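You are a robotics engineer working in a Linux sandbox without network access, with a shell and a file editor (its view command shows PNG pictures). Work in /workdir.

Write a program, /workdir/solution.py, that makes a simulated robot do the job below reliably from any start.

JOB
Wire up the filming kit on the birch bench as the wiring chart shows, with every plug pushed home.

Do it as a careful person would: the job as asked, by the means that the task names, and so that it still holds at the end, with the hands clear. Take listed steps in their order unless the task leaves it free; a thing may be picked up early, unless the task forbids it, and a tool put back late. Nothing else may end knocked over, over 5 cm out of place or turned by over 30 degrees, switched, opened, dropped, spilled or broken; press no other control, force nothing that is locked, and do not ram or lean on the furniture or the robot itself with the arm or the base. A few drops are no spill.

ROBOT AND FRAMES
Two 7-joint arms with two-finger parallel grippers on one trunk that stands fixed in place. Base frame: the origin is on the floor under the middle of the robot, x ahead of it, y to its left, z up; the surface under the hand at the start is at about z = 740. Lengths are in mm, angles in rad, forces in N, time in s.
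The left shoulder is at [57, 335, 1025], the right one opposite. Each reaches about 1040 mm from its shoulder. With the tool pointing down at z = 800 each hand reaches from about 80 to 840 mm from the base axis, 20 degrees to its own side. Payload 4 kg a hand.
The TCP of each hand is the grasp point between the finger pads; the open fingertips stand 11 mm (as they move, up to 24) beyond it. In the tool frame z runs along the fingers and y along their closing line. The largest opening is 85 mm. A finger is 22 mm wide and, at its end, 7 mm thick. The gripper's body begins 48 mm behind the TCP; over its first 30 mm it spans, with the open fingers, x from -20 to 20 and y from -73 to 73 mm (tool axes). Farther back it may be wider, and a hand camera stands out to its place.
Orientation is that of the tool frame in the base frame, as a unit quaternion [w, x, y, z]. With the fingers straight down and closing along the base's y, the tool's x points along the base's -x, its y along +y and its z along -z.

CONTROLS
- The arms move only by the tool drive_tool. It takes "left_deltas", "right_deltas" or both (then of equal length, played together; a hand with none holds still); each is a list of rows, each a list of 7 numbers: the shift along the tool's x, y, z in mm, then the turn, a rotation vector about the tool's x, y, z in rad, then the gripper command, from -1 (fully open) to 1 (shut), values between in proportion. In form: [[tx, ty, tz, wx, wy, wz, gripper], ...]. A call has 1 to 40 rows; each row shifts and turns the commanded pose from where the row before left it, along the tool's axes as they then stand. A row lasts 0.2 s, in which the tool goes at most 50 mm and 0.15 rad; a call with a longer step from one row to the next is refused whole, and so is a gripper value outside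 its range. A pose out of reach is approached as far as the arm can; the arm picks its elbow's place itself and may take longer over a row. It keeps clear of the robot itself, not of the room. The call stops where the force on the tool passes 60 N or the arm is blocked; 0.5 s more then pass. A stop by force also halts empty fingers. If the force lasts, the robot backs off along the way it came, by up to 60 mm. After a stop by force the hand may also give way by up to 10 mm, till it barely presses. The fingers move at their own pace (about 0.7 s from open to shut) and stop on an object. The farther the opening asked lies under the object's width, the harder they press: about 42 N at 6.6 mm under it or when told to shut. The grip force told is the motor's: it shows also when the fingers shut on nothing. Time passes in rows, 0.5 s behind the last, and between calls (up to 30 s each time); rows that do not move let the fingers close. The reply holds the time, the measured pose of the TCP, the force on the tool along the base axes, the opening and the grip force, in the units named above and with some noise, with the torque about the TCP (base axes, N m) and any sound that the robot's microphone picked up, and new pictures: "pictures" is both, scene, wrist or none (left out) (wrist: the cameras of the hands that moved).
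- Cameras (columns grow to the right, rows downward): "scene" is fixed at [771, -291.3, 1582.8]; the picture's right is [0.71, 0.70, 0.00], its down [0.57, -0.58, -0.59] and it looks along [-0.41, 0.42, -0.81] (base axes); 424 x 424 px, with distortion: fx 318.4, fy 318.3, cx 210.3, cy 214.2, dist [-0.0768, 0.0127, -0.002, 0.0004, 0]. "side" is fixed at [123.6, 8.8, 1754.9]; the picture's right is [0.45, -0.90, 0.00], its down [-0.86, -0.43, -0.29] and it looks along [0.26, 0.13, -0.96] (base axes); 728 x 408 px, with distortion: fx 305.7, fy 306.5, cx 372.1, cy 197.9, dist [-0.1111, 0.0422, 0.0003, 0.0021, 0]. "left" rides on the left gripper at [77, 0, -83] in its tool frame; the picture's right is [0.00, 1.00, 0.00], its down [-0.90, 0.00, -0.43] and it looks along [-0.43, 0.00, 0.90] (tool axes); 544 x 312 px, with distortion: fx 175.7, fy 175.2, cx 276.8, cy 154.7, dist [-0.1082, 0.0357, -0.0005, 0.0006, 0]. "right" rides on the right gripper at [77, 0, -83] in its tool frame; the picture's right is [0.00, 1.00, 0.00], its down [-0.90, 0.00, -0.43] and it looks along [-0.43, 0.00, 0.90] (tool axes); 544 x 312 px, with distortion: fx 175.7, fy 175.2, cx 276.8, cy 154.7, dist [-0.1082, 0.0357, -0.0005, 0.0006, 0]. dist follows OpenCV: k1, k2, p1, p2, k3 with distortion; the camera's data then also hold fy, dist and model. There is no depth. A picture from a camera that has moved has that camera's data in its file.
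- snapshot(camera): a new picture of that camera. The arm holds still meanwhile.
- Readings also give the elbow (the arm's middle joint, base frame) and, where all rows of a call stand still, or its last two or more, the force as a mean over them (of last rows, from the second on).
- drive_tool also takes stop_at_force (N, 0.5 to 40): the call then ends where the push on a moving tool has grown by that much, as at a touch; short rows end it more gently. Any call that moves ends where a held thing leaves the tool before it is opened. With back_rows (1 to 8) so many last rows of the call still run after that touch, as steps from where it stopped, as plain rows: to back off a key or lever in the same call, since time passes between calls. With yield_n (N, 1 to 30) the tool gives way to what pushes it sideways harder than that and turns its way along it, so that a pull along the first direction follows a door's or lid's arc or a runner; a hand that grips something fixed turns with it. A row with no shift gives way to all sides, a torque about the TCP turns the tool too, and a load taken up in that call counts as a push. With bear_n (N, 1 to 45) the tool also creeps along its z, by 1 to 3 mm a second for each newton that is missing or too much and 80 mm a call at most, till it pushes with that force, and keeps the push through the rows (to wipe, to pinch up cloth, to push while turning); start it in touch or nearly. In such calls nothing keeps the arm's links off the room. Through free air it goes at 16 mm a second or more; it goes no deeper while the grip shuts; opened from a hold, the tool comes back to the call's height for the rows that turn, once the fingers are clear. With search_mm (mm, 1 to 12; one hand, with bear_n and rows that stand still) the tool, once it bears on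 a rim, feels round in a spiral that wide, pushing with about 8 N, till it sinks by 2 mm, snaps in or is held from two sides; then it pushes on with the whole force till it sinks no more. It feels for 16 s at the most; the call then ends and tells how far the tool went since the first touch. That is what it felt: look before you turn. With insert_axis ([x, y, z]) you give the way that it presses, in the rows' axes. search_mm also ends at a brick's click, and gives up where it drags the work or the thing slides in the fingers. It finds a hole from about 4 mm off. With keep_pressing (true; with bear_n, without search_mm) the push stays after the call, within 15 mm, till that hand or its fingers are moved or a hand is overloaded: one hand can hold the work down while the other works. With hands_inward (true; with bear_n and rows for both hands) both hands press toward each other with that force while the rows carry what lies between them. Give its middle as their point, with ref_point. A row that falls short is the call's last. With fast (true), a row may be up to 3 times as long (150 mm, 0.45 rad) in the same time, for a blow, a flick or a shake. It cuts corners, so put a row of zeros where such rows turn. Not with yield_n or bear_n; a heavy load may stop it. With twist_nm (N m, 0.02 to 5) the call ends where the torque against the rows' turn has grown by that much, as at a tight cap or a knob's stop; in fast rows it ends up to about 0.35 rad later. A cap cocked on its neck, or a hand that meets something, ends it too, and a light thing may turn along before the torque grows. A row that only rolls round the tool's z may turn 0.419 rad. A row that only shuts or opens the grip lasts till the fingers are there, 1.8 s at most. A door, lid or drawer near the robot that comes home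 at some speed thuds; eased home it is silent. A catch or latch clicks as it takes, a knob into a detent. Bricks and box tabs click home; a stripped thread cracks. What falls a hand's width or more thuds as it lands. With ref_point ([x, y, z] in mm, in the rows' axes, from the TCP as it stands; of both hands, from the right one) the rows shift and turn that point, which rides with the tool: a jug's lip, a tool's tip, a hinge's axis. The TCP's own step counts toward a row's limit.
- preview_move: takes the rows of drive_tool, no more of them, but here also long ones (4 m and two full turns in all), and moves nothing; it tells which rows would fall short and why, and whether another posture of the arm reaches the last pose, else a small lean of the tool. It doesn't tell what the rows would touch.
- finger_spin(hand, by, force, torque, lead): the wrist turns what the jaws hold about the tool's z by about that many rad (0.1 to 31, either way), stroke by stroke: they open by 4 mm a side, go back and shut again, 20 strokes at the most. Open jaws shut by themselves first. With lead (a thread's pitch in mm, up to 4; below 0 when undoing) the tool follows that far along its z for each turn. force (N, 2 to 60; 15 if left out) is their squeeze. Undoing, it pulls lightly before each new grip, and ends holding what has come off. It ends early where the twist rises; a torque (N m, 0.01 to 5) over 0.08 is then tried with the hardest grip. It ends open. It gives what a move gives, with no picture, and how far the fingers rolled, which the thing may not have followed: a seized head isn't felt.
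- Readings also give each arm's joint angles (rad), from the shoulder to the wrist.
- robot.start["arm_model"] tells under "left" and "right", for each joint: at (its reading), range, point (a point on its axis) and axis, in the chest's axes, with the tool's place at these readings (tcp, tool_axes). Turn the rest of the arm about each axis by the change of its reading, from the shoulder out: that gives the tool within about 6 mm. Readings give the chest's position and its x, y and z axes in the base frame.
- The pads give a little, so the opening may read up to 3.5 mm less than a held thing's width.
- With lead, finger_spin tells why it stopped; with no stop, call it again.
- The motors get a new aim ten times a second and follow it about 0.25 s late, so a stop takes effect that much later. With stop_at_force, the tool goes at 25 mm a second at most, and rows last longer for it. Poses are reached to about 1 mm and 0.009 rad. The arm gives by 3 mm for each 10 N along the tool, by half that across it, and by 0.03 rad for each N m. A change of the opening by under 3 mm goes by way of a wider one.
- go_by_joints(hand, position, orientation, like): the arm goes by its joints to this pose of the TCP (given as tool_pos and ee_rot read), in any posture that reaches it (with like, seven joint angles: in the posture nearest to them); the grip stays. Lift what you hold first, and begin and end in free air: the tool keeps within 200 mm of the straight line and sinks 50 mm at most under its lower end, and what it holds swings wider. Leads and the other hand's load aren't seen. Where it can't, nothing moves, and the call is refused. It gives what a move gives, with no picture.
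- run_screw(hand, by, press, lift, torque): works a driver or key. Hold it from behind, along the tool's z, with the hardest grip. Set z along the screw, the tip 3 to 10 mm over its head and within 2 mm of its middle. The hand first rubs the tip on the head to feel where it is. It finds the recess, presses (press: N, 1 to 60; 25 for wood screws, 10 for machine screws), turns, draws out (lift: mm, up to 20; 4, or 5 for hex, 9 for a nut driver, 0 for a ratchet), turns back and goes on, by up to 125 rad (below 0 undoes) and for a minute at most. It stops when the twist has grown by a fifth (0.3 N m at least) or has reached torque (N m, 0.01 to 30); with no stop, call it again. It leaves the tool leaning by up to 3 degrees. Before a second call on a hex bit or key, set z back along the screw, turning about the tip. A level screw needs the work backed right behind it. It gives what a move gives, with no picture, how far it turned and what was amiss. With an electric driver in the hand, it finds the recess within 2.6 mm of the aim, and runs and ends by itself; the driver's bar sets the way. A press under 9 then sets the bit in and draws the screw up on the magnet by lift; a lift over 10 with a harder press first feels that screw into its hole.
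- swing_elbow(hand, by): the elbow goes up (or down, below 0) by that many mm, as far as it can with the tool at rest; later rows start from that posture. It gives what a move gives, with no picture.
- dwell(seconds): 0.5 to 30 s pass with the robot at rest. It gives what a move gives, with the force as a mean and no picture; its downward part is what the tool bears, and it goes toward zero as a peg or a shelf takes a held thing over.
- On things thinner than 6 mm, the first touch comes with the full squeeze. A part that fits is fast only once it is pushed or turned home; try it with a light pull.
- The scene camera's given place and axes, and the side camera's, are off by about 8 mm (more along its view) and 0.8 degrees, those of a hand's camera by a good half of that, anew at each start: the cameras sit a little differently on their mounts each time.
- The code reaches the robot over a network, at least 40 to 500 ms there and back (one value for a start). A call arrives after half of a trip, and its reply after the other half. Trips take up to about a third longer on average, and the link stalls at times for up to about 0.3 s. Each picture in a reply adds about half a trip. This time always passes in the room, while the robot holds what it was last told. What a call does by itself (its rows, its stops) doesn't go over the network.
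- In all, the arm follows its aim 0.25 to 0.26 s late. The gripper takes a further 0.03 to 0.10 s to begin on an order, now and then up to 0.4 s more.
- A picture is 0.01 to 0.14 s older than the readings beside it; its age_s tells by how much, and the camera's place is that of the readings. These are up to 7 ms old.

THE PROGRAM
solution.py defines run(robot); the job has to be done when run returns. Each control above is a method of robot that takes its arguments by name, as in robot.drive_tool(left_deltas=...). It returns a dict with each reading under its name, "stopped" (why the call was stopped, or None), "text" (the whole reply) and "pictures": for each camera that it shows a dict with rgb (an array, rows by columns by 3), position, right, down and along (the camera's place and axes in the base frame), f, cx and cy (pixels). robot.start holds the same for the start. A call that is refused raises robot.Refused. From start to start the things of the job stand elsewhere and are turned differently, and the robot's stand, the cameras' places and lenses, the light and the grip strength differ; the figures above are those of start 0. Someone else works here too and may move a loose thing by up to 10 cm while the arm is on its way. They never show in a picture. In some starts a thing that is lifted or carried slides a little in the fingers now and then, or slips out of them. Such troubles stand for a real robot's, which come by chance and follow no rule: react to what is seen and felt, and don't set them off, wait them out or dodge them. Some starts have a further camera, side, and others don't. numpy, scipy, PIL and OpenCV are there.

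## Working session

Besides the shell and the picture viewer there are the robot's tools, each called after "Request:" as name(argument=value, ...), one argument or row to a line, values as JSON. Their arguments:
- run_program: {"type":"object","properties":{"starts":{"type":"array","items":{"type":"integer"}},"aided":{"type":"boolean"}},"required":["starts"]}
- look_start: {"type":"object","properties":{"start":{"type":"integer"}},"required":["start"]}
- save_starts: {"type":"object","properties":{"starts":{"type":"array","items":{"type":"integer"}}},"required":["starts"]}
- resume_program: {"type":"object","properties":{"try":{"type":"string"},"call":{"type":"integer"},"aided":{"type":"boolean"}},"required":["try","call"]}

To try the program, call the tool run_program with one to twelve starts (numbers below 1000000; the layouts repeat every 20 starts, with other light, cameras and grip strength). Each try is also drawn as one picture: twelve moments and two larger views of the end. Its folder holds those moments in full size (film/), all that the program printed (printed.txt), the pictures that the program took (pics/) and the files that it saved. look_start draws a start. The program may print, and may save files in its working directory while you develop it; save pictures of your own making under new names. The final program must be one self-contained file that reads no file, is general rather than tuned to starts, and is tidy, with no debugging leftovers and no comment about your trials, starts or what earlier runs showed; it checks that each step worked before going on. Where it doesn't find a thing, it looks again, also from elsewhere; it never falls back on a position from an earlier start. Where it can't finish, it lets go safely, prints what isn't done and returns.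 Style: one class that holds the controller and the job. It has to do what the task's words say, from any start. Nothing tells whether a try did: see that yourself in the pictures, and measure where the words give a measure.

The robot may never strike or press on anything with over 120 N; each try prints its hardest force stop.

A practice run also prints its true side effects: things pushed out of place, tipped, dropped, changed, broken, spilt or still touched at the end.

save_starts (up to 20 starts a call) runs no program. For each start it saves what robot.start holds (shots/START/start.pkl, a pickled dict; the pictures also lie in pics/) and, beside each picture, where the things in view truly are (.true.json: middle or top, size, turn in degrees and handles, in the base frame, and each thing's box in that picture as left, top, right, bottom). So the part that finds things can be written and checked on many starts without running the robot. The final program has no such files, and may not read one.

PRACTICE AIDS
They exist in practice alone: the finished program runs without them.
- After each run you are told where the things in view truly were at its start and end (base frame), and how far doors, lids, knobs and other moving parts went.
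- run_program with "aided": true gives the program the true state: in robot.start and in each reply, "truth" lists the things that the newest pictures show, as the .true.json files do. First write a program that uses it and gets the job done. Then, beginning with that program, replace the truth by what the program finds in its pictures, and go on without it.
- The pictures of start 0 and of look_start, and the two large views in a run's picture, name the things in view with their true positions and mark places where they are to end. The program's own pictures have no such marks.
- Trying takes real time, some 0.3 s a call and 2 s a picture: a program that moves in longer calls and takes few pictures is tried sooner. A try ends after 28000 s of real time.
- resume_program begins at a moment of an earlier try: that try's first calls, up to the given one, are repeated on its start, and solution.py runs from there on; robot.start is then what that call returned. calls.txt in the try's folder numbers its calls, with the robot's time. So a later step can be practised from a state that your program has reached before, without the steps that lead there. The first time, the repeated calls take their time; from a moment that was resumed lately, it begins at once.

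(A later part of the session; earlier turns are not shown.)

```bash
cd /workdir; cat dev/e6.py; cat dev/kin.py; cat dev/cam.py; cat dev/mont.py; cat dev/base.py
```

```text
def run(robot):
    w = Wiring(robot)
    try:
        w.drive({h: [(np.array([450., y, 950]), tool_axes(0, 0.4))] for h, y in [('left', 200), ('right', -200)]})
        views = [w.look(h, 'first') for h in HANDS]
        t = time.time(); score, w.rail = w.find_rail(views[1]); print(score, w.rail, time.time() - t)
        print(w.calibrate(views), w.rail)
        for (al, ar), d, z, yaw, lean in [((480, 120), 150, 130, -0.2, 0.3), ((440, 140), 130, 150, 0.6, 0.0), ((560, 40), 200, 290, 0, 0), ((400, 150), 200, 250, 0.3, 0)]:
            w.drive({'left': [w.eye_pose(al, d, z, yaw, lean)], 'right': [w.eye_pose(ar, d, z, -yaw, lean)]})
            print(w.state['clock'], w.state['stopped'], [(w.state[h + '_elbow'], w.state[h + '_joint angles']) for h in HANDS])
            views += [w.look(h, 'cal') for h in HANDS]
        t = time.time(); print(w.calibrate(views), w.rail, w.mount, time.time() - t)
    finally:
        pickle.dump(w.log, open('log.pkl', 'wb'))
import numpy as np, pickle, cv2
from scipy.spatial.transform import Rotation as Rot
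def rod(v): return cv2.Rodrigues(np.asarray(v,float))[0]
def rv(R): return cv2.Rodrigues(R)[0].ravel()
def fk(m,q,chest=np.array([0,0,1024.8])):
    R=np.eye(3); t=chest.copy(); P=[];A=[]
    for p,a,d in zip(m['point'],m['axis'],q-m['at']):
        P.append(R@p+t); A.append(R@a)
        R=R@rod(a*d); t=P[-1]-R@p
    return R@m['tcp']+t, R@m['tool_axes'].T, np.array(P), np.array(A)
def ik(m,q,p,R,n=30):
    q=q.copy()
    for i in range(n):
        t,Rt,P,A=fk(m,q)
        e=np.r_[(p-t)/300,rv(R@Rt.T)]
        if np.abs(e).max()<1e-3: return q,True
        J=np.r_[np.cross(A,t-P).T/300,A.T]
        dq=J.T@np.linalg.solve(J@J.T+1e-3*np.eye(6),e)
        q+=dq*min(1,0.4/np.abs(dq).max())
    return q,False
def load(i):
    s=pickle.load(open(f'shots/{i}/start.pkl','rb'))
    return {h:{k:np.array(v,float) for k,v in s['arm_model'][h].items()} for h in ['left','right']}
import numpy as np, cv2
class Cam:
    def __init__(s,p):
        s.p=np.array(p['position'],float); s.R=np.array([p['right'],p['down'],p['along']],float).T
        u,_,vt=np.linalg.svd(s.R); s.R=u@vt
        s.K=np.array([[p['f'],0,p['cx']],[0,p['fy'],p['cy']],[0,0,1]]); s.d=np.array(p['dist'],float); s.rgb=p.get('rgb')
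    def proj(s,P):
        P=np.asarray(P,float); q=(P-s.p)@s.R; x=q[...,0]/q[...,2]; y=q[...,1]/q[...,2]
        k1,k2,p1,p2,k3=s.d; r2=x*x+y*y; g=1+r2*(k1+r2*(k2+r2*k3))
        return np.stack([s.K[0,0]*(x*g+2*p1*x*y+p2*(r2+2*x*x))+s.K[0,2], s.K[1,1]*(y*g+p1*(r2+2*y*y)+2*p2*x*y)+s.K[1,2]],-1)
    def ray(s,uv):
        n=cv2.undistortPointsIter(np.asarray(uv,float).reshape(-1,1,2),s.K,s.d,None,None,(3,50,1e-9)).reshape(-1,2)
        d=np.c_[n,np.ones(len(n))]@s.R.T
        return d/np.linalg.norm(d,axis=1,keepdims=True)
    def warp(s,o,a,b,w,h,interp=cv2.INTER_CUBIC):
        u,v=np.meshgrid(np.arange(w),np.arange(h))
        uv=s.proj(np.array(o)+u[...,None]*np.array(a)+v[...,None]*np.array(b)).astype(np.float32)
        return cv2.remap(s.rgb,uv[...,0],uv[...,1],interp)
import sys,cv2,numpy as np
def mont(ims,cols,out,scale=1,labels=None,interp=cv2.INTER_CUBIC):
    ims=[cv2.imread(i) if isinstance(i,str) else i for i in ims]
    ims=[cv2.resize(i,None,fx=scale,fy=scale,interpolation=interp) if scale!=1 else i.copy() for i in ims]
    ims=[cv2.cvtColor(i,cv2.COLOR_GRAY2BGR) if i.ndim==2 else i for i in ims]
    H=max(i.shape[0] for i in ims);W=max(i.shape[1] for i in ims)
    ims=[cv2.copyMakeBorder(i,0,H-i.shape[0]+2,0,W-i.shape[1]+2,cv2.BORDER_CONSTANT) for i in ims]
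    if labels:
        for i,l in zip(ims,labels): cv2.putText(i,str(l),(3,14),0,0.5,(0,255,255),1)
    while len(ims)%cols: ims.append(np.zeros_like(ims[0]))
    cv2.imwrite(out,np.vstack([np.hstack(ims[j:j+cols]) for j in range(0,len(ims),cols)]))
if __name__=='__main__':
    import os
    mont(sys.argv[4:],int(sys.argv[2]),sys.argv[1],float(sys.argv[3]),[os.path.basename(f) for f in sys.argv[4:]])
import numpy as np, pickle, cv2
from scipy.spatial.transform import Rotation as Rot

def quat_R(q):
    return Rot.from_quat([q[1], q[2], q[3], q[0]]).as_matrix()

DOWN = np.diag([-1.0, 1.0, -1.0])
def tool_R(yaw=0.0, pitch=0.0):
    """pitch>0: fingers lean to point forward"""
    return Rot.from_euler('z', yaw).as_matrix() @ Rot.from_euler('y', -pitch).as_matrix() @ DOWN

class B:
    def __init__(s, robot):
        s.r = robot; s.last = robot.start; s.log = []
        s.grip = {'left': -1.0, 'right': -1.0}
    def pose(s, h):
        return np.array(s.last[h + '_tool_pos'], float), quat_R(s.last[h + '_ee_rot'])
    def rows(s, h, p, R, g, step=40.0, turn=0.12, still=0):
        p0, R0 = s.pose(h)
        p = np.array(p, float)
        w = Rot.from_matrix(R0.T @ R).as_rotvec()
        n = max(1, int(np.ceil(max(np.linalg.norm(p - p0) / step, np.linalg.norm(w) / turn))))
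        out = []
        Rc = R0
        for i in range(n):
            out.append([*map(float, Rc.T @ (p - p0) / n), *map(float, w / n), float(g)])
            Rc = Rc @ Rot.from_rotvec(w / n).as_matrix()
        return out + [[0, 0, 0, 0, 0, 0, float(g)]] * still
    def go(s, h, p=None, R=None, g=None, step=40.0, turn=0.12, still=0, show=True, **kw):
        p0, R0 = s.pose(h)
        p = p0 if p is None else np.array(p, float); R = R0 if R is None else R
        if g is not None: s.grip[h] = g
        rows = s.rows(h, p, R, s.grip[h], step, turn, still)
        for i in range(0, len(rows), 40):
            s.last = s.r.drive_tool(**{h + '_deltas': rows[i:i + 40]}, **kw)
            if s.last['stopped']: break
        s.rep(h, p, R, show)
        return s.last
    def rep(s, h, p=None, R=None, show=True):
        p1, R1 = s.pose(h)
        if show:
            print(h, 'pos', p1, 'err', None if p is None else np.round(p1 - p, 1), None if R is None else np.round(Rot.from_matrix(R1 @ R.T).as_rotvec(), 4), 'F', s.last[h + '_ft_force'], 'T', s.last[h + '_wrist_torque'], 'open', s.last[h + '_opening'], s.last[h + '_grip_force'], 'stop', s.last['stopped'], 't', s.last['clock'])
    def snap(s, cam, tag=''):
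        r = s.r.snapshot(camera=cam)
        d = dict(r); d['tag'] = tag; d['cam'] = cam
        d['state'] = {k: v for k, v in s.last.items() if k != 'pictures'}
        s.log.append(d)
        return r['pictures'][cam]
    def save(s, name='log.pkl'):
        pickle.dump(s.log, open(name, 'wb'))

SPEC = {'red': (12, 12, 14), 'white': (13, 12, 10), 'blue': (21, 12, 9), 'yellow': (17, 10, 9)}
SOCK0 = np.array([[515.1, -174.8 + y, 769.9] for y in [0, 102.1, 158.2, 250.2, 337.4, 379.3, 421.3, 463.4, 558.7, 602.6]])
def gcmd(w): return float(np.clip(1 - w / 43.0, -1, 1))
def exact(b, h, p, R, n=3, **kw):
    for i in range(n):
        b.go(h, p, R, show=False, **kw)
        if np.linalg.norm(b.pose(h)[0] - p) < 0.5: break
    b.rep(h, p, R)
def pick(b, h, col, c, yaw, back=3.0, pitch=0.0):
    W, H, N = SPEC[col]
    a = np.array([np.cos(yaw), np.sin(yaw), 0])
    body = np.array([c[0], c[1], 740 + H / 2]) - a * (N - 10) / 2
    R = tool_R(yaw, pitch)
    tip = body - a * back; tip[2] = 741.2 + 11 * np.sin(pitch)
    p = tip - R[:, 2] * 24
    b.go(h, p + [0, 0, 50], R, g=gcmd(W + 14), show=False)
    exact(b, h, p + [0, 0, 15], R)
    exact(b, h, p, R, n=2, step=8)
    b.go(h, g=1)
    p1, R1 = b.pose(h)
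    Rp = Rot.from_euler('z', yaw).as_matrix()
    nose = body + a * (15 + N)
    off = R1.T @ (nose - p1); off[1] = 0
    b.snap(h, 'gripped')
    b.go(h, p + [0, 0, 45], R, step=20)
    return off, tool_R(0, pitch)
def extra(r):
    return [l for l in r['text'].split('\n') if not l.startswith(('left_', 'right_', 'chest', 'clock', 'left j', 'right j'))]
```

Request:
run_program(
  starts=[5,6,7,8,9,10,11,12],
)

```text
start 5: the program ran to its end; ended at 25 s after 15 calls; force stops 0; side effects: none; picture: runs/008_start5/film.png
truly, at the start (base frame, mm): red lead middle [347.0, 231.0, 743.0]; red plug middle [474.0, 254.0, 746.0], turned -105.0 degrees; red plug middle [444.0, 146.0, 746.0], turned -105.0 degrees; white lead middle [278.0, -122.0, 743.0]; white plug middle [379.0, -62.0, 746.0], turned -93.0 degrees; white plug middle [404.0, -174.0, 746.0], turned -87.0 degrees; blue lead middle [294.0, -124.0, 745.0]; blue plug middle [420.0, -132.0, 746.0], turned -122.0 degrees; blue plug middle [364.0, -230.0, 746.0], turned -117.0 degrees; yellow lead middle [316.0, -365.0, 742.0]; yellow plug middle [439.0, -335.0, 745.0], turned -102.0 degrees; yellow plug middle [415.0, -445.0, 745.0], turned -102.0 degrees; wiring chart middle [790.0, -31.0, 978.0], turned -89.0 degrees
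truly, at the end (base frame, mm): red lead middle [347.0, 231.0, 743.0]; red plug middle [474.0, 254.0, 746.0], turned -105.0 degrees; red plug middle [444.0, 146.0, 746.0], turned -105.0 degrees; white lead middle [278.0, -122.0, 743.0]; white plug middle [379.0, -62.0, 746.0], turned -93.0 degrees; white plug middle [404.0, -174.0, 746.0], turned -87.0 degrees; blue lead middle [294.0, -124.0, 745.0]; blue plug middle [420.0, -132.0, 746.0], turned -122.0 degrees; blue plug middle [364.0, -230.0, 746.0], turned -117.0 degrees; yellow lead middle [316.0, -365.0, 742.0]; yellow plug middle [439.0, -335.0, 745.0], turned -102.0 degrees; yellow plug middle [415.0, -445.0, 745.0], turned -102.0 degrees; wiring chart middle [790.0, -31.0, 978.0], turned -89.0 degrees
0.5652081370353699 [ 520. -380.  740.    0.] 14.686022758483887
({'left': 8, 'right': 10}, 0.04713620777690153) [ 5.17965645e+02 -3.75901974e+02  7.38148384e+02  3.56339317e-03]
13.1 None [([293.0, 259.3, 1366.2], [0.316, 0.621, -0.44, 2.023, 1.002, 0.457, 1.799]), ([244.3, -228.5, 1393.0], [0.524, 0.51, 0.389, 2.257, -1.066, 0.211, -2.124])]
16.2 None [([331.5, 289.3, 1340.6], [0.175, 0.717, -0.513, 1.817, 0.492, 0.733, 1.581]), ([276.5, -120.7, 1319.7], [0.796, 0.78, 1.03, 2.033, -0.911, 0.878, -2.972])]
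20.0 None [([210.7, 378.8, 1412.5], [-0.262, 0.393, -0.904, 1.897, 0.363, 1.028, 2.34]), ([161.8, -201.7, 1412.1], [0.974, 0.387, 1.309, 2.021, -0.428, 1.059, -2.602])]
23.4 None [([278.0, 287.6, 1383.9], [0.22, 0.565, -0.73, 1.742, 0.435, 1.004, 1.73]), ([155.6, -105.8, 1367.2], [1.211, 0.604, 1.436, 2.094, -0.698, 1.072, -2.861])]
({'left': 33, 'right': 34}, 0.07433970578375693) [ 5.14907786e+02 -3.75094525e+02  7.40323072e+02  1.00562238e-03] {'left': array([-0.72445416, -1.63324893, -0.12331583, -0.75567834, -0.45247981,
        0.19265301]), 'right': array([  3.46308327,   3.941787  , -14.83475682,  -0.91399748,
         0.20903602,   0.24666804])} 5.270616769790649

start 6: the program ran to its end; ended at 25 s after 15 calls; force stops 0; side effects: none; picture: runs/008_start6/film.png
truly, at the start (base frame, mm): red lead middle [480.0, 226.0, 743.0]; red plug middle [592.0, 290.0, 746.0], turned -86.0 degrees; red plug middle [600.0, 178.0, 746.0], turned -86.0 degrees; white lead middle [438.0, 46.0, 743.0]; white plug middle [562.0, 73.0, 746.0], turned -104.0 degrees; white plug middle [535.0, -36.0, 746.0], turned -104.0 degrees; blue lead middle [567.0, -124.0, 743.0]; blue plug middle [689.0, -93.0, 746.0], turned -102.0 degrees; blue plug middle [666.0, -202.0, 746.0], turned -102.0 degrees; yellow lead middle [470.0, -265.0, 742.0]; yellow plug middle [587.0, -216.0, 745.0], turned -93.0 degrees; yellow plug middle [580.0, -328.0, 745.0], turned -93.0 degrees
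truly, at the end (base frame, mm): red lead middle [480.0, 226.0, 743.0]; red plug middle [592.0, 290.0, 746.0], turned -86.0 degrees; red plug middle [600.0, 178.0, 746.0], turned -86.0 degrees; white lead middle [438.0, 46.0, 743.0]; white plug middle [562.0, 73.0, 746.0], turned -104.0 degrees; white plug middle [535.0, -36.0, 746.0], turned -104.0 degrees; blue lead middle [567.0, -124.0, 743.0]; blue plug middle [689.0, -93.0, 746.0], turned -102.0 degrees; blue plug middle [666.0, -202.0, 746.0], turned -102.0 degrees; yellow lead middle [470.0, -265.0, 742.0]; yellow plug middle [587.0, -216.0, 745.0], turned -93.0 degrees; yellow plug middle [580.0, -328.0, 745.0], turned -93.0 degrees; wiring chart middle [994.0, 6.0, 978.0], turned -91.0 degrees
0.7428733110427856 [ 715. -326.  740.    0.] 14.524044752120972
({'left': 10, 'right': 10}, 0.044569445060758994) [ 7.11592071e+02 -3.24874289e+02  7.40385719e+02 -5.15992172e-04]
13.7 None [([400.6, 367.3, 1266.5], [-0.094, 0.96, -0.803, 1.487, 1.025, 0.81, 2.285]), ([402.9, -433.4, 1245.7], [-0.267, 1.03, -0.993, 1.518, 1.182, 0.908, 2.274])]
17.1 None [([426.3, 343.1, 1236.2], [-0.016, 1.059, -0.709, 1.133, 0.668, 1.173, 1.854]), ([419.1, -425.0, 1221.9], [-0.234, 1.093, -0.911, 1.223, 0.845, 1.204, 1.855])]
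20.5 None [([344.8, 426.8, 1319.0], [-0.304, 0.808, -0.977, 1.297, 0.658, 1.365, 2.499]), ([344.1, -478.2, 1297.0], [-0.456, 0.881, -1.164, 1.323, 0.803, 1.435, 2.482])]
23.5 None [([387.3, 325.7, 1287.9], [0.04, 0.899, -0.831, 1.182, 0.637, 1.321, 2.019]), ([377.1, -422.2, 1287.4], [-0.25, 0.915, -1.056, 1.328, 0.789, 1.339, 2.037])]
({'left': 35, 'right': 35}, 0.11678821101250492) [ 7.15986245e+02 -3.24627250e+02  7.38146355e+02  2.10073245e-03] {'left': array([-2.89384113, -0.03440935,  6.9413193 , -0.0813852 ,  0.22207275,
       -0.61939018]), 'right': array([ 1.39697234, -2.01818645,  3.28881532, -0.26469223, -0.35739308,
       -0.43501349])} 6.035004138946533

start 7: the program ran to its end; ended at 18 s after 15 calls; force stops 0; side effects: none; picture: runs/008_start7/film.png
truly, at the start (base frame, mm): red lead middle [416.0, 393.0, 743.0]; red plug middle [545.0, 387.0, 746.0], turned -118.0 degrees; red plug middle [492.0, 289.0, 746.0], turned -118.0 degrees; white lead middle [400.0, 190.0, 743.0]; white plug middle [513.0, 248.0, 746.0], turned -89.0 degrees; white plug middle [515.0, 136.0, 746.0], turned -89.0 degrees; blue lead middle [345.0, 13.0, 743.0]; blue plug middle [468.0, 41.0, 746.0], turned -103.0 degrees; blue plug middle [443.0, -68.0, 746.0], turned -103.0 degrees; yellow lead middle [363.0, -177.0, 742.0]; yellow plug middle [483.0, -137.0, 745.0], turned -98.0 degrees; yellow plug middle [468.0, -248.0, 745.0], turned -98.0 degrees; wiring chart middle [832.0, 101.0, 978.0], turned -91.0 degrees
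truly, at the end (base frame, mm): red lead middle [416.0, 393.0, 743.0]; red plug middle [492.0, 289.0, 746.0], turned -118.0 degrees; white lead middle [400.0, 190.0, 743.0]; white plug middle [513.0, 248.0, 746.0], turned -89.0 degrees; white plug middle [515.0, 136.0, 746.0], turned -89.0 degrees; blue lead middle [345.0, 13.0, 743.0]; blue plug middle [468.0, 41.0, 746.0], turned -103.0 degrees; blue plug middle [443.0, -68.0, 746.0], turned -103.0 degrees; yellow lead middle [363.0, -177.0, 742.0]; yellow plug middle [483.0, -137.0, 745.0], turned -98.0 degrees; yellow plug middle [468.0, -248.0, 745.0], turned -98.0 degrees; wiring chart middle [832.0, 101.0, 978.0], turned -91.0 degrees
0.6468058824539185 [ 565. -215.  740.    0.] 19.522744178771973
({'left': 9, 'right': 8}, 0.04747039602875702) [ 5.61227477e+02 -2.23226067e+02  7.40396697e+02  3.46714242e-03]
11.5 None [([352.7, 527.4, 1251.9], [2.508, -1.018, 1.833, 2.145, 1.531, 0.974, 1.826]), ([333.9, -295.3, 1340.5], [0.147, 0.733, -0.634, 1.89, 1.079, 0.599, 1.847])]
13.8 None [([365.1, 514.8, 1243.6], [2.553, -1.04, 1.895, 1.876, 1.115, 1.143, 1.44]), ([357.7, -325.2, 1322.7], [0.038, 0.798, -0.648, 1.7, 0.611, 0.857, 1.593])]
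15.9 None [([257.2, 594.6, 1287.6], [2.175, -0.911, 1.452, 1.918, 0.913, 1.445, 2.189]), ([254.2, -404.8, 1389.7], [-0.33, 0.536, -1.023, 1.772, 0.501, 1.122, 2.288])]
17.8 None [([332.3, 478.9, 1308.9], [2.599, -0.838, 1.705, 1.913, 0.892, 1.253, 1.634]), ([301.6, -333.8, 1369.2], [0.019, 0.62, -0.843, 1.712, 0.527, 1.054, 1.803])]
({'left': 32, 'right': 30}, 0.1353638361783851) [ 5.64109815e+02 -2.25776663e+02  7.40549369e+02  1.31162659e-05] {'left': array([ 3.43465219,  3.09918366,  5.8455145 , -0.07052832,  0.53040979,
        0.7967119 ]), 'right': array([-7.13939457, -1.3718679 ,  1.40216214, -0.37246085, -0.62137624,
       -0.17893767])} 2.0606565475463867

start 8: the program ran to its end; ended at 19 s after 15 calls; force stops 0; side effects: none; picture: runs/008_start8/film.png
truly, at the start (base frame, mm): red lead middle [450.0, 278.0, 743.0]; red plug middle [579.0, 282.0, 746.0], turned -114.0 degrees; red plug middle [533.0, 179.0, 746.0], turned -114.0 degrees; white lead middle [401.0, 52.0, 743.0]; white plug middle [523.0, 86.0, 746.0], turned -101.0 degrees; white plug middle [503.0, -25.0, 746.0], turned -100.0 degrees; blue lead middle [494.0, -46.0, 743.0]; blue plug middle [621.0, -50.0, 746.0], turned -118.0 degrees; blue plug middle [568.0, -149.0, 746.0], turned -118.0 degrees; yellow lead middle [437.0, -322.0, 742.0]; yellow plug middle [547.0, -260.0, 745.0], turned -86.0 degrees; yellow plug middle [554.0, -372.0, 745.0], turned -86.0 degrees
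truly, at the end (base frame, mm): red lead middle [450.0, 278.0, 743.0]; red plug middle [579.0, 282.0, 746.0], turned -114.0 degrees; red plug middle [533.0, 179.0, 746.0], turned -114.0 degrees; white lead middle [401.0, 52.0, 743.0]; white plug middle [523.0, 86.0, 746.0], turned -101.0 degrees; white plug middle [503.0, -25.0, 746.0], turned -100.0 degrees; blue lead middle [494.0, -46.0, 743.0]; blue plug middle [621.0, -50.0, 746.0], turned -118.0 degrees; blue plug middle [568.0, -149.0, 746.0], turned -118.0 degrees; yellow lead middle [437.0, -322.0, 742.0]; yellow plug middle [547.0, -260.0, 745.0], turned -86.0 degrees; yellow plug middle [554.0, -372.0, 745.0], turned -86.0 degrees; wiring chart middle [933.0, 13.0, 978.0], turned -91.0 degrees
0.6989006996154785 [ 6.75741842e+02 -3.28949892e+02  7.40000000e+02  1.74532925e-02] 15.045369863510132
({'left': 10, 'right': 10}, 0.02707558517590769) [ 6.59874191e+02 -3.28544459e+02  7.41437180e+02 -2.03283092e-03]
12.1 None [([366.2, 338.8, 1311.6], [-0.003, 0.824, -0.623, 1.658, 0.913, 0.644, 2.248]), ([382.7, -443.4, 1267.7], [2.765, -0.97, 2.1, 1.758, 1.276, 0.857, 2.115])]
14.1 None [([391.2, 328.6, 1284.8], [0.019, 0.916, -0.565, 1.368, 0.522, 1.009, 1.855]), ([397.6, -445.4, 1248.9], [2.773, -1.021, 2.154, 1.504, 0.911, 1.112, 1.728])]
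16.1 None [([297.9, 409.5, 1361.6], [-0.295, 0.648, -0.846, 1.501, 0.506, 1.215, 2.524]), ([313.5, -499.3, 1315.2], [2.506, -0.822, 1.843, 1.566, 0.806, 1.375, 2.396])]
18.4 None [([346.0, 314.5, 1333.3], [0.077, 0.759, -0.705, 1.381, 0.497, 1.19, 2.007]), ([350.7, -434.9, 1311.8], [2.751, -0.836, 1.993, 1.583, 0.791, 1.26, 1.943])]
({'left': 35, 'right': 35}, 0.1303515310749077) [ 6.65358762e+02 -3.25020611e+02  7.39009476e+02  1.01281546e-03] {'left': array([-1.16565513, -0.77460677,  7.2188726 , -0.19708452,  0.57651666,
       -0.23788157]), 'right': array([ 5.53726733, -4.96128498,  8.03263773, -0.45800967,  0.55617512,
        0.27927039])} 5.039462089538574

start 9: the program ran to its end; ended at 19 s after 15 calls; force stops 0; side effects: none; picture: runs/008_start9/film.png
truly, at the start (base frame, mm): red lead middle [365.0, 257.0, 743.0]; red plug middle [494.0, 254.0, 746.0], turned -117.0 degrees; red plug middle [443.0, 154.0, 746.0], turned -117.0 degrees; white lead middle [406.0, 61.0, 743.0]; white plug middle [532.0, 66.0, 746.0], turned -114.0 degrees; white plug middle [488.0, -36.0, 746.0], turned -114.0 degrees; blue lead middle [429.0, -138.0, 744.0]; blue plug middle [541.0, -78.0, 746.0], turned -88.0 degrees; blue plug middle [545.0, -190.0, 746.0], turned -88.0 degrees; yellow lead middle [336.0, -173.0, 742.0]; yellow plug middle [458.0, -138.0, 745.0], turned -100.0 degrees; yellow plug middle [438.0, -248.0, 745.0], turned -100.0 degrees; wiring chart middle [886.0, 35.0, 978.0], turned -92.0 degrees
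truly, at the end (base frame, mm): red lead middle [365.0, 257.0, 743.0]; red plug middle [494.0, 254.0, 746.0], turned -117.0 degrees; red plug middle [443.0, 154.0, 746.0], turned -117.0 degrees; white lead middle [406.0, 61.0, 743.0]; white plug middle [532.0, 66.0, 746.0], turned -114.0 degrees; white plug middle [488.0, -36.0, 746.0], turned -114.0 degrees; blue lead middle [429.0, -138.0, 744.0]; blue plug middle [541.0, -78.0, 746.0], turned -88.0 degrees; blue plug middle [545.0, -190.0, 746.0], turned -88.0 degrees; yellow lead middle [336.0, -173.0, 742.0]; yellow plug middle [458.0, -138.0, 745.0], turned -100.0 degrees; yellow plug middle [438.0, -248.0, 745.0], turned -100.0 degrees; wiring chart middle [886.0, 35.0, 978.0], turned -92.0 degrees
0.5058238506317139 [ 625. -314.  740.    0.] 19.17056107521057
({'left': 10, 'right': 10}, 0.03993735002983101) [ 6.10277523e+02 -3.25496582e+02  7.42321734e+02 -3.81266076e-03]
11.9 None [([345.1, 338.2, 1337.7], [0.002, 0.745, -0.613, 1.824, 0.962, 0.567, 2.122]), ([362.3, -432.4, 1300.2], [-0.304, 0.869, -0.958, 1.885, 1.264, 0.752, 1.981])]
14.3 None [([369.1, 336.0, 1310.5], [0.005, 0.834, -0.576, 1.566, 0.545, 0.902, 1.772]), ([375.2, -437.5, 1274.9], [-0.307, 0.93, -0.909, 1.63, 0.836, 1.019, 1.656])]
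16.6 None [([263.3, 420.8, 1383.4], [-0.368, 0.567, -0.908, 1.648, 0.475, 1.168, 2.496]), ([277.6, -505.5, 1339.8], [-0.646, 0.737, -1.285, 1.691, 0.738, 1.285, 2.347])]
18.9 None [([317.5, 324.7, 1355.7], [0.047, 0.674, -0.749, 1.559, 0.492, 1.107, 1.934]), ([320.7, -437.7, 1338.5], [-0.351, 0.747, -1.107, 1.693, 0.721, 1.173, 1.885])]
({'left': 36, 'right': 33}, 0.09737170096150294) [ 6.16149375e+02 -3.24321193e+02  7.39254374e+02  8.99824440e-04] {'left': array([-0.46260774, -1.06426616,  6.52057354,  0.55578525, -0.09381648,
       -0.38111029]), 'right': array([-7.35378756e-02, -3.49268435e+00,  1.08411409e+01,  2.32146568e-01,
       -6.83190537e-03, -1.17872403e+00])} 2.4188497066497803

start 10: the program ran to its end; ended at 19 s after 15 calls; force stops 0; side effects: none; picture: runs/008_start10/film.png
truly, at the start (base frame, mm): red lead middle [363.0, 155.0, 743.0]; red plug middle [484.0, 198.0, 746.0], turned -96.0 degrees; red plug middle [472.0, 87.0, 746.0], turned -96.0 degrees; white lead middle [454.0, 0.0, 743.0]; white plug middle [553.0, 80.0, 746.0], turned -77.0 degrees; white plug middle [578.0, -30.0, 746.0], turned -77.0 degrees; blue lead middle [392.0, -170.0, 743.0]; blue plug middle [515.0, -142.0, 746.0], turned -104.0 degrees; blue plug middle [489.0, -251.0, 746.0], turned -104.0 degrees; yellow lead middle [441.0, -356.0, 742.0]; yellow plug middle [567.0, -370.0, 745.0], turned -123.0 degrees; yellow plug middle [507.0, -464.0, 745.0], turned -123.0 degrees
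truly, at the end (base frame, mm): red lead middle [363.0, 155.0, 743.0]; red plug middle [484.0, 198.0, 746.0], turned -96.0 degrees; red plug middle [472.0, 87.0, 746.0], turned -96.0 degrees; white lead middle [454.0, 0.0, 743.0]; white plug middle [553.0, 80.0, 746.0], turned -77.0 degrees; white plug middle [578.0, -30.0, 746.0], turned -77.0 degrees; blue lead middle [392.0, -170.0, 743.0]; blue plug middle [515.0, -142.0, 746.0], turned -104.0 degrees; blue plug middle [489.0, -251.0, 746.0], turned -104.0 degrees; yellow lead middle [441.0, -356.0, 742.0]; yellow plug middle [567.0, -370.0, 745.0], turned -123.0 degrees; yellow plug middle [507.0, -464.0, 745.0], turned -123.0 degrees; wiring chart middle [891.0, -47.0, 978.0], turned -91.0 degrees
0.7225857377052307 [ 610. -374.  740.    0.] 19.49512505531311
({'left': 9, 'right': 10}, 0.04061927997499026) [ 6.10165080e+02 -3.77895017e+02  7.41433048e+02 -1.44850387e-03]
12.4 None [([349.1, 294.3, 1327.4], [0.155, 0.771, -0.565, 1.752, 0.941, 0.607, 2.053]), ([278.1, -197.2, 1361.8], [0.578, 0.644, 0.574, 1.967, -0.904, 0.452, -2.3])]
14.6 None [([375.7, 300.8, 1299.1], [0.119, 0.86, -0.552, 1.489, 0.511, 0.934, 1.721]), ([329.6, -110.6, 1262.9], [0.716, 0.951, 1.096, 1.703, -0.941, 1.11, -3.067])]
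16.6 None [([282.5, 385.5, 1378.7], [-0.209, 0.581, -0.86, 1.614, 0.471, 1.166, 2.393]), ([241.5, -183.5, 1374.4], [0.724, 0.574, 1.159, 1.756, -0.574, 1.192, -2.536])]
18.3 None [([331.2, 283.8, 1346.5], [0.194, 0.717, -0.7, 1.468, 0.487, 1.143, 1.859]), ([233.4, -114.0, 1342.2], [0.929, 0.698, 1.204, 1.78, -0.7, 1.18, -2.958])]
({'left': 34, 'right': 34}, 0.13123972940111628) [ 6.15334922e+02 -3.75420387e+02  7.40863081e+02  2.01961209e-03] {'left': array([ 4.21992891, -5.37764126,  6.6410312 ,  0.02895914, -0.68688129,
       -0.74640647]), 'right': array([-1.29559173,  2.85034484,  4.77955628, -0.04541451,  0.06419849,
       -0.75942366])} 1.387864351272583

start 11: the program ran to its end; ended at 24 s after 15 calls; force stops 0; side effects: none; picture: runs/008_start11/film.png
truly, at the start (base frame, mm): red lead middle [506.0, 76.0, 743.0]; red plug middle [583.0, 179.0, 746.0], turned -62.0 degrees; red plug middle [635.0, 80.0, 746.0], turned -62.0 degrees; white lead middle [423.0, -133.0, 743.0]; white plug middle [480.0, -20.0, 746.0], turned -53.0 degrees; white plug middle [547.0, -109.0, 746.0], turned -53.0 degrees; blue lead middle [536.0, -112.0, 743.0]; blue plug middle [660.0, -84.0, 746.0], turned -103.0 degrees; blue plug middle [634.0, -193.0, 746.0], turned -103.0 degrees; yellow lead middle [478.0, -330.0, 742.0]; yellow plug middle [571.0, -243.0, 745.0], turned -73.0 degrees; yellow plug middle [603.0, -350.0, 745.0], turned -73.0 degrees
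truly, at the end (base frame, mm): red lead middle [506.0, 76.0, 743.0]; red plug middle [583.0, 179.0, 746.0], turned -62.0 degrees; red plug middle [635.0, 80.0, 746.0], turned -62.0 degrees; white lead middle [423.0, -133.0, 743.0]; white plug middle [480.0, -20.0, 746.0], turned -53.0 degrees; white plug middle [547.0, -109.0, 746.0], turned -53.0 degrees; blue lead middle [536.0, -112.0, 743.0]; blue plug middle [660.0, -84.0, 746.0], turned -103.0 degrees; blue plug middle [634.0, -193.0, 746.0], turned -103.0 degrees; yellow lead middle [478.0, -330.0, 742.0]; yellow plug middle [571.0, -243.0, 745.0], turned -73.0 degrees; yellow plug middle [603.0, -350.0, 745.0], turned -73.0 degrees; wiring chart middle [987.0, 5.0, 978.0], turned -92.0 degrees
0.6897834539413452 [ 715. -317.  740.    0.] 15.190730094909668
({'left': 10, 'right': 10}, 0.029629193766510298) [ 7.15579699e+02 -3.24076634e+02  7.39802045e+02 -1.60484520e-03]
13.3 None [([404.6, 368.9, 1263.6], [-0.096, 0.981, -0.813, 1.456, 1.037, 0.827, 2.288]), ([394.8, -409.0, 1263.8], [-0.211, 0.97, -0.85, 1.511, 1.061, 0.81, 2.337])]
16.7 None [([426.2, 351.9, 1230.0], [-0.037, 1.072, -0.75, 1.122, 0.7, 1.19, 1.864]), ([413.6, -393.6, 1239.8], [-0.168, 1.045, -0.756, 1.201, 0.703, 1.155, 1.934])]
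19.9 None [([351.3, 425.7, 1312.5], [-0.291, 0.833, -0.981, 1.265, 0.672, 1.384, 2.491]), ([337.9, -458.8, 1312.9], [-0.408, 0.826, -1.021, 1.316, 0.696, 1.367, 2.55])]
22.8 None [([387.7, 336.2, 1290.4], [0.014, 0.899, -0.876, 1.199, 0.677, 1.321, 2.0]), ([367.4, -400.2, 1304.1], [-0.202, 0.857, -0.906, 1.325, 0.672, 1.274, 2.122])]
({'left': 39, 'right': 33}, 0.08453929031193752) [ 7.15266446e+02 -3.25564624e+02  7.40888301e+02  1.68365633e-03] {'left': array([-0.80898134, -3.20187696, -6.69185613, -0.85863201,  0.20303025,
       -0.66416703]), 'right': array([-5.00798535, -3.36180581,  3.74250362, -0.79087246, -0.62349459,
       -0.25138906])} 5.4275312423706055

start 12: the program ran to its end; ended at 20 s after 15 calls; force stops 0; side effects: none; picture: runs/008_start12/film.png
truly, at the start (base frame, mm): red lead middle [393.0, 267.0, 744.0]; red plug middle [491.0, 354.0, 746.0], turned -71.0 degrees; red plug middle [518.0, 249.0, 746.0], turned -73.0 degrees; white lead middle [456.0, 165.0, 743.0]; white plug middle [582.0, 182.0, 746.0], turned -110.0 degrees; white plug middle [546.0, 75.0, 746.0], turned -108.0 degrees; blue lead middle [407.0, -87.0, 743.0]; blue plug middle [497.0, 3.0, 746.0], turned -71.0 degrees; blue plug middle [533.0, -103.0, 746.0], turned -71.0 degrees; yellow lead middle [511.0, -187.0, 742.0]; yellow plug middle [628.0, -140.0, 745.0], turned -94.0 degrees; yellow plug middle [620.0, -252.0, 745.0], turned -94.0 degrees
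truly, at the end (base frame, mm): red lead middle [393.0, 267.0, 744.0]; red plug middle [491.0, 354.0, 746.0], turned -71.0 degrees; red plug middle [518.0, 249.0, 746.0], turned -73.0 degrees; white lead middle [456.0, 165.0, 743.0]; white plug middle [582.0, 182.0, 746.0], turned -110.0 degrees; white plug middle [546.0, 75.0, 746.0], turned -108.0 degrees; blue lead middle [407.0, -87.0, 743.0]; blue plug middle [497.0, 3.0, 746.0], turned -71.0 degrees; blue plug middle [533.0, -103.0, 746.0], turned -71.0 degrees; yellow lead middle [511.0, -187.0, 742.0]; yellow plug middle [628.0, -140.0, 745.0], turned -94.0 degrees; yellow plug middle [620.0, -252.0, 745.0], turned -94.0 degrees; wiring chart middle [940.0, 100.0, 978.0], turned -90.0 degrees
0.6950235366821289 [ 6.78909339e+02 -2.23965884e+02  7.40000000e+02  1.74532925e-02] 18.913774728775024
({'left': 10, 'right': 10}, 0.028173721703126375) [ 6.66701740e+02 -2.28316171e+02  7.41444697e+02 -1.39302912e-03]
12.5 None [([338.5, 358.6, 1341.0], [-0.089, 0.73, -0.398, 1.742, 0.586, 0.466, 2.672]), ([383.6, -325.6, 1291.6], [0.033, 0.895, -0.728, 1.573, 1.016, 0.759, 2.131])]
15.2 None [([365.9, 339.3, 1311.9], [-0.005, 0.826, -0.255, 1.443, 0.246, 0.904, 2.224]), ([406.3, -331.8, 1262.1], [0.017, 0.976, -0.677, 1.311, 0.628, 1.068, 1.768])]
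17.8 None [([266.0, 406.3, 1382.5], [-0.328, 0.557, -0.506, 1.51, 0.278, 1.148, 2.911]), ([328.9, -399.9, 1340.1], [-0.22, 0.733, -0.937, 1.414, 0.593, 1.3, 2.381])]
20.0 None [([298.4, 331.9, 1371.1], [0.024, 0.616, -0.403, 1.511, 0.264, 1.073, 2.358]), ([355.4, -333.5, 1325.3], [0.016, 0.787, -0.81, 1.391, 0.585, 1.203, 1.955])]
({'left': 35, 'right': 35}, 0.08496649680597557) [ 6.65115523e+02 -2.25814672e+02  7.39815994e+02 -1.21518845e-03] {'left': array([ 2.86159908, -4.50453862,  1.32674394,  0.04900583,  0.12884272,
        0.05550013]), 'right': array([ 2.38581072, -3.7678812 ,  2.26017426,  0.47840498, -0.0713226 ,
        0.17690275])} 1.934494972229004
```

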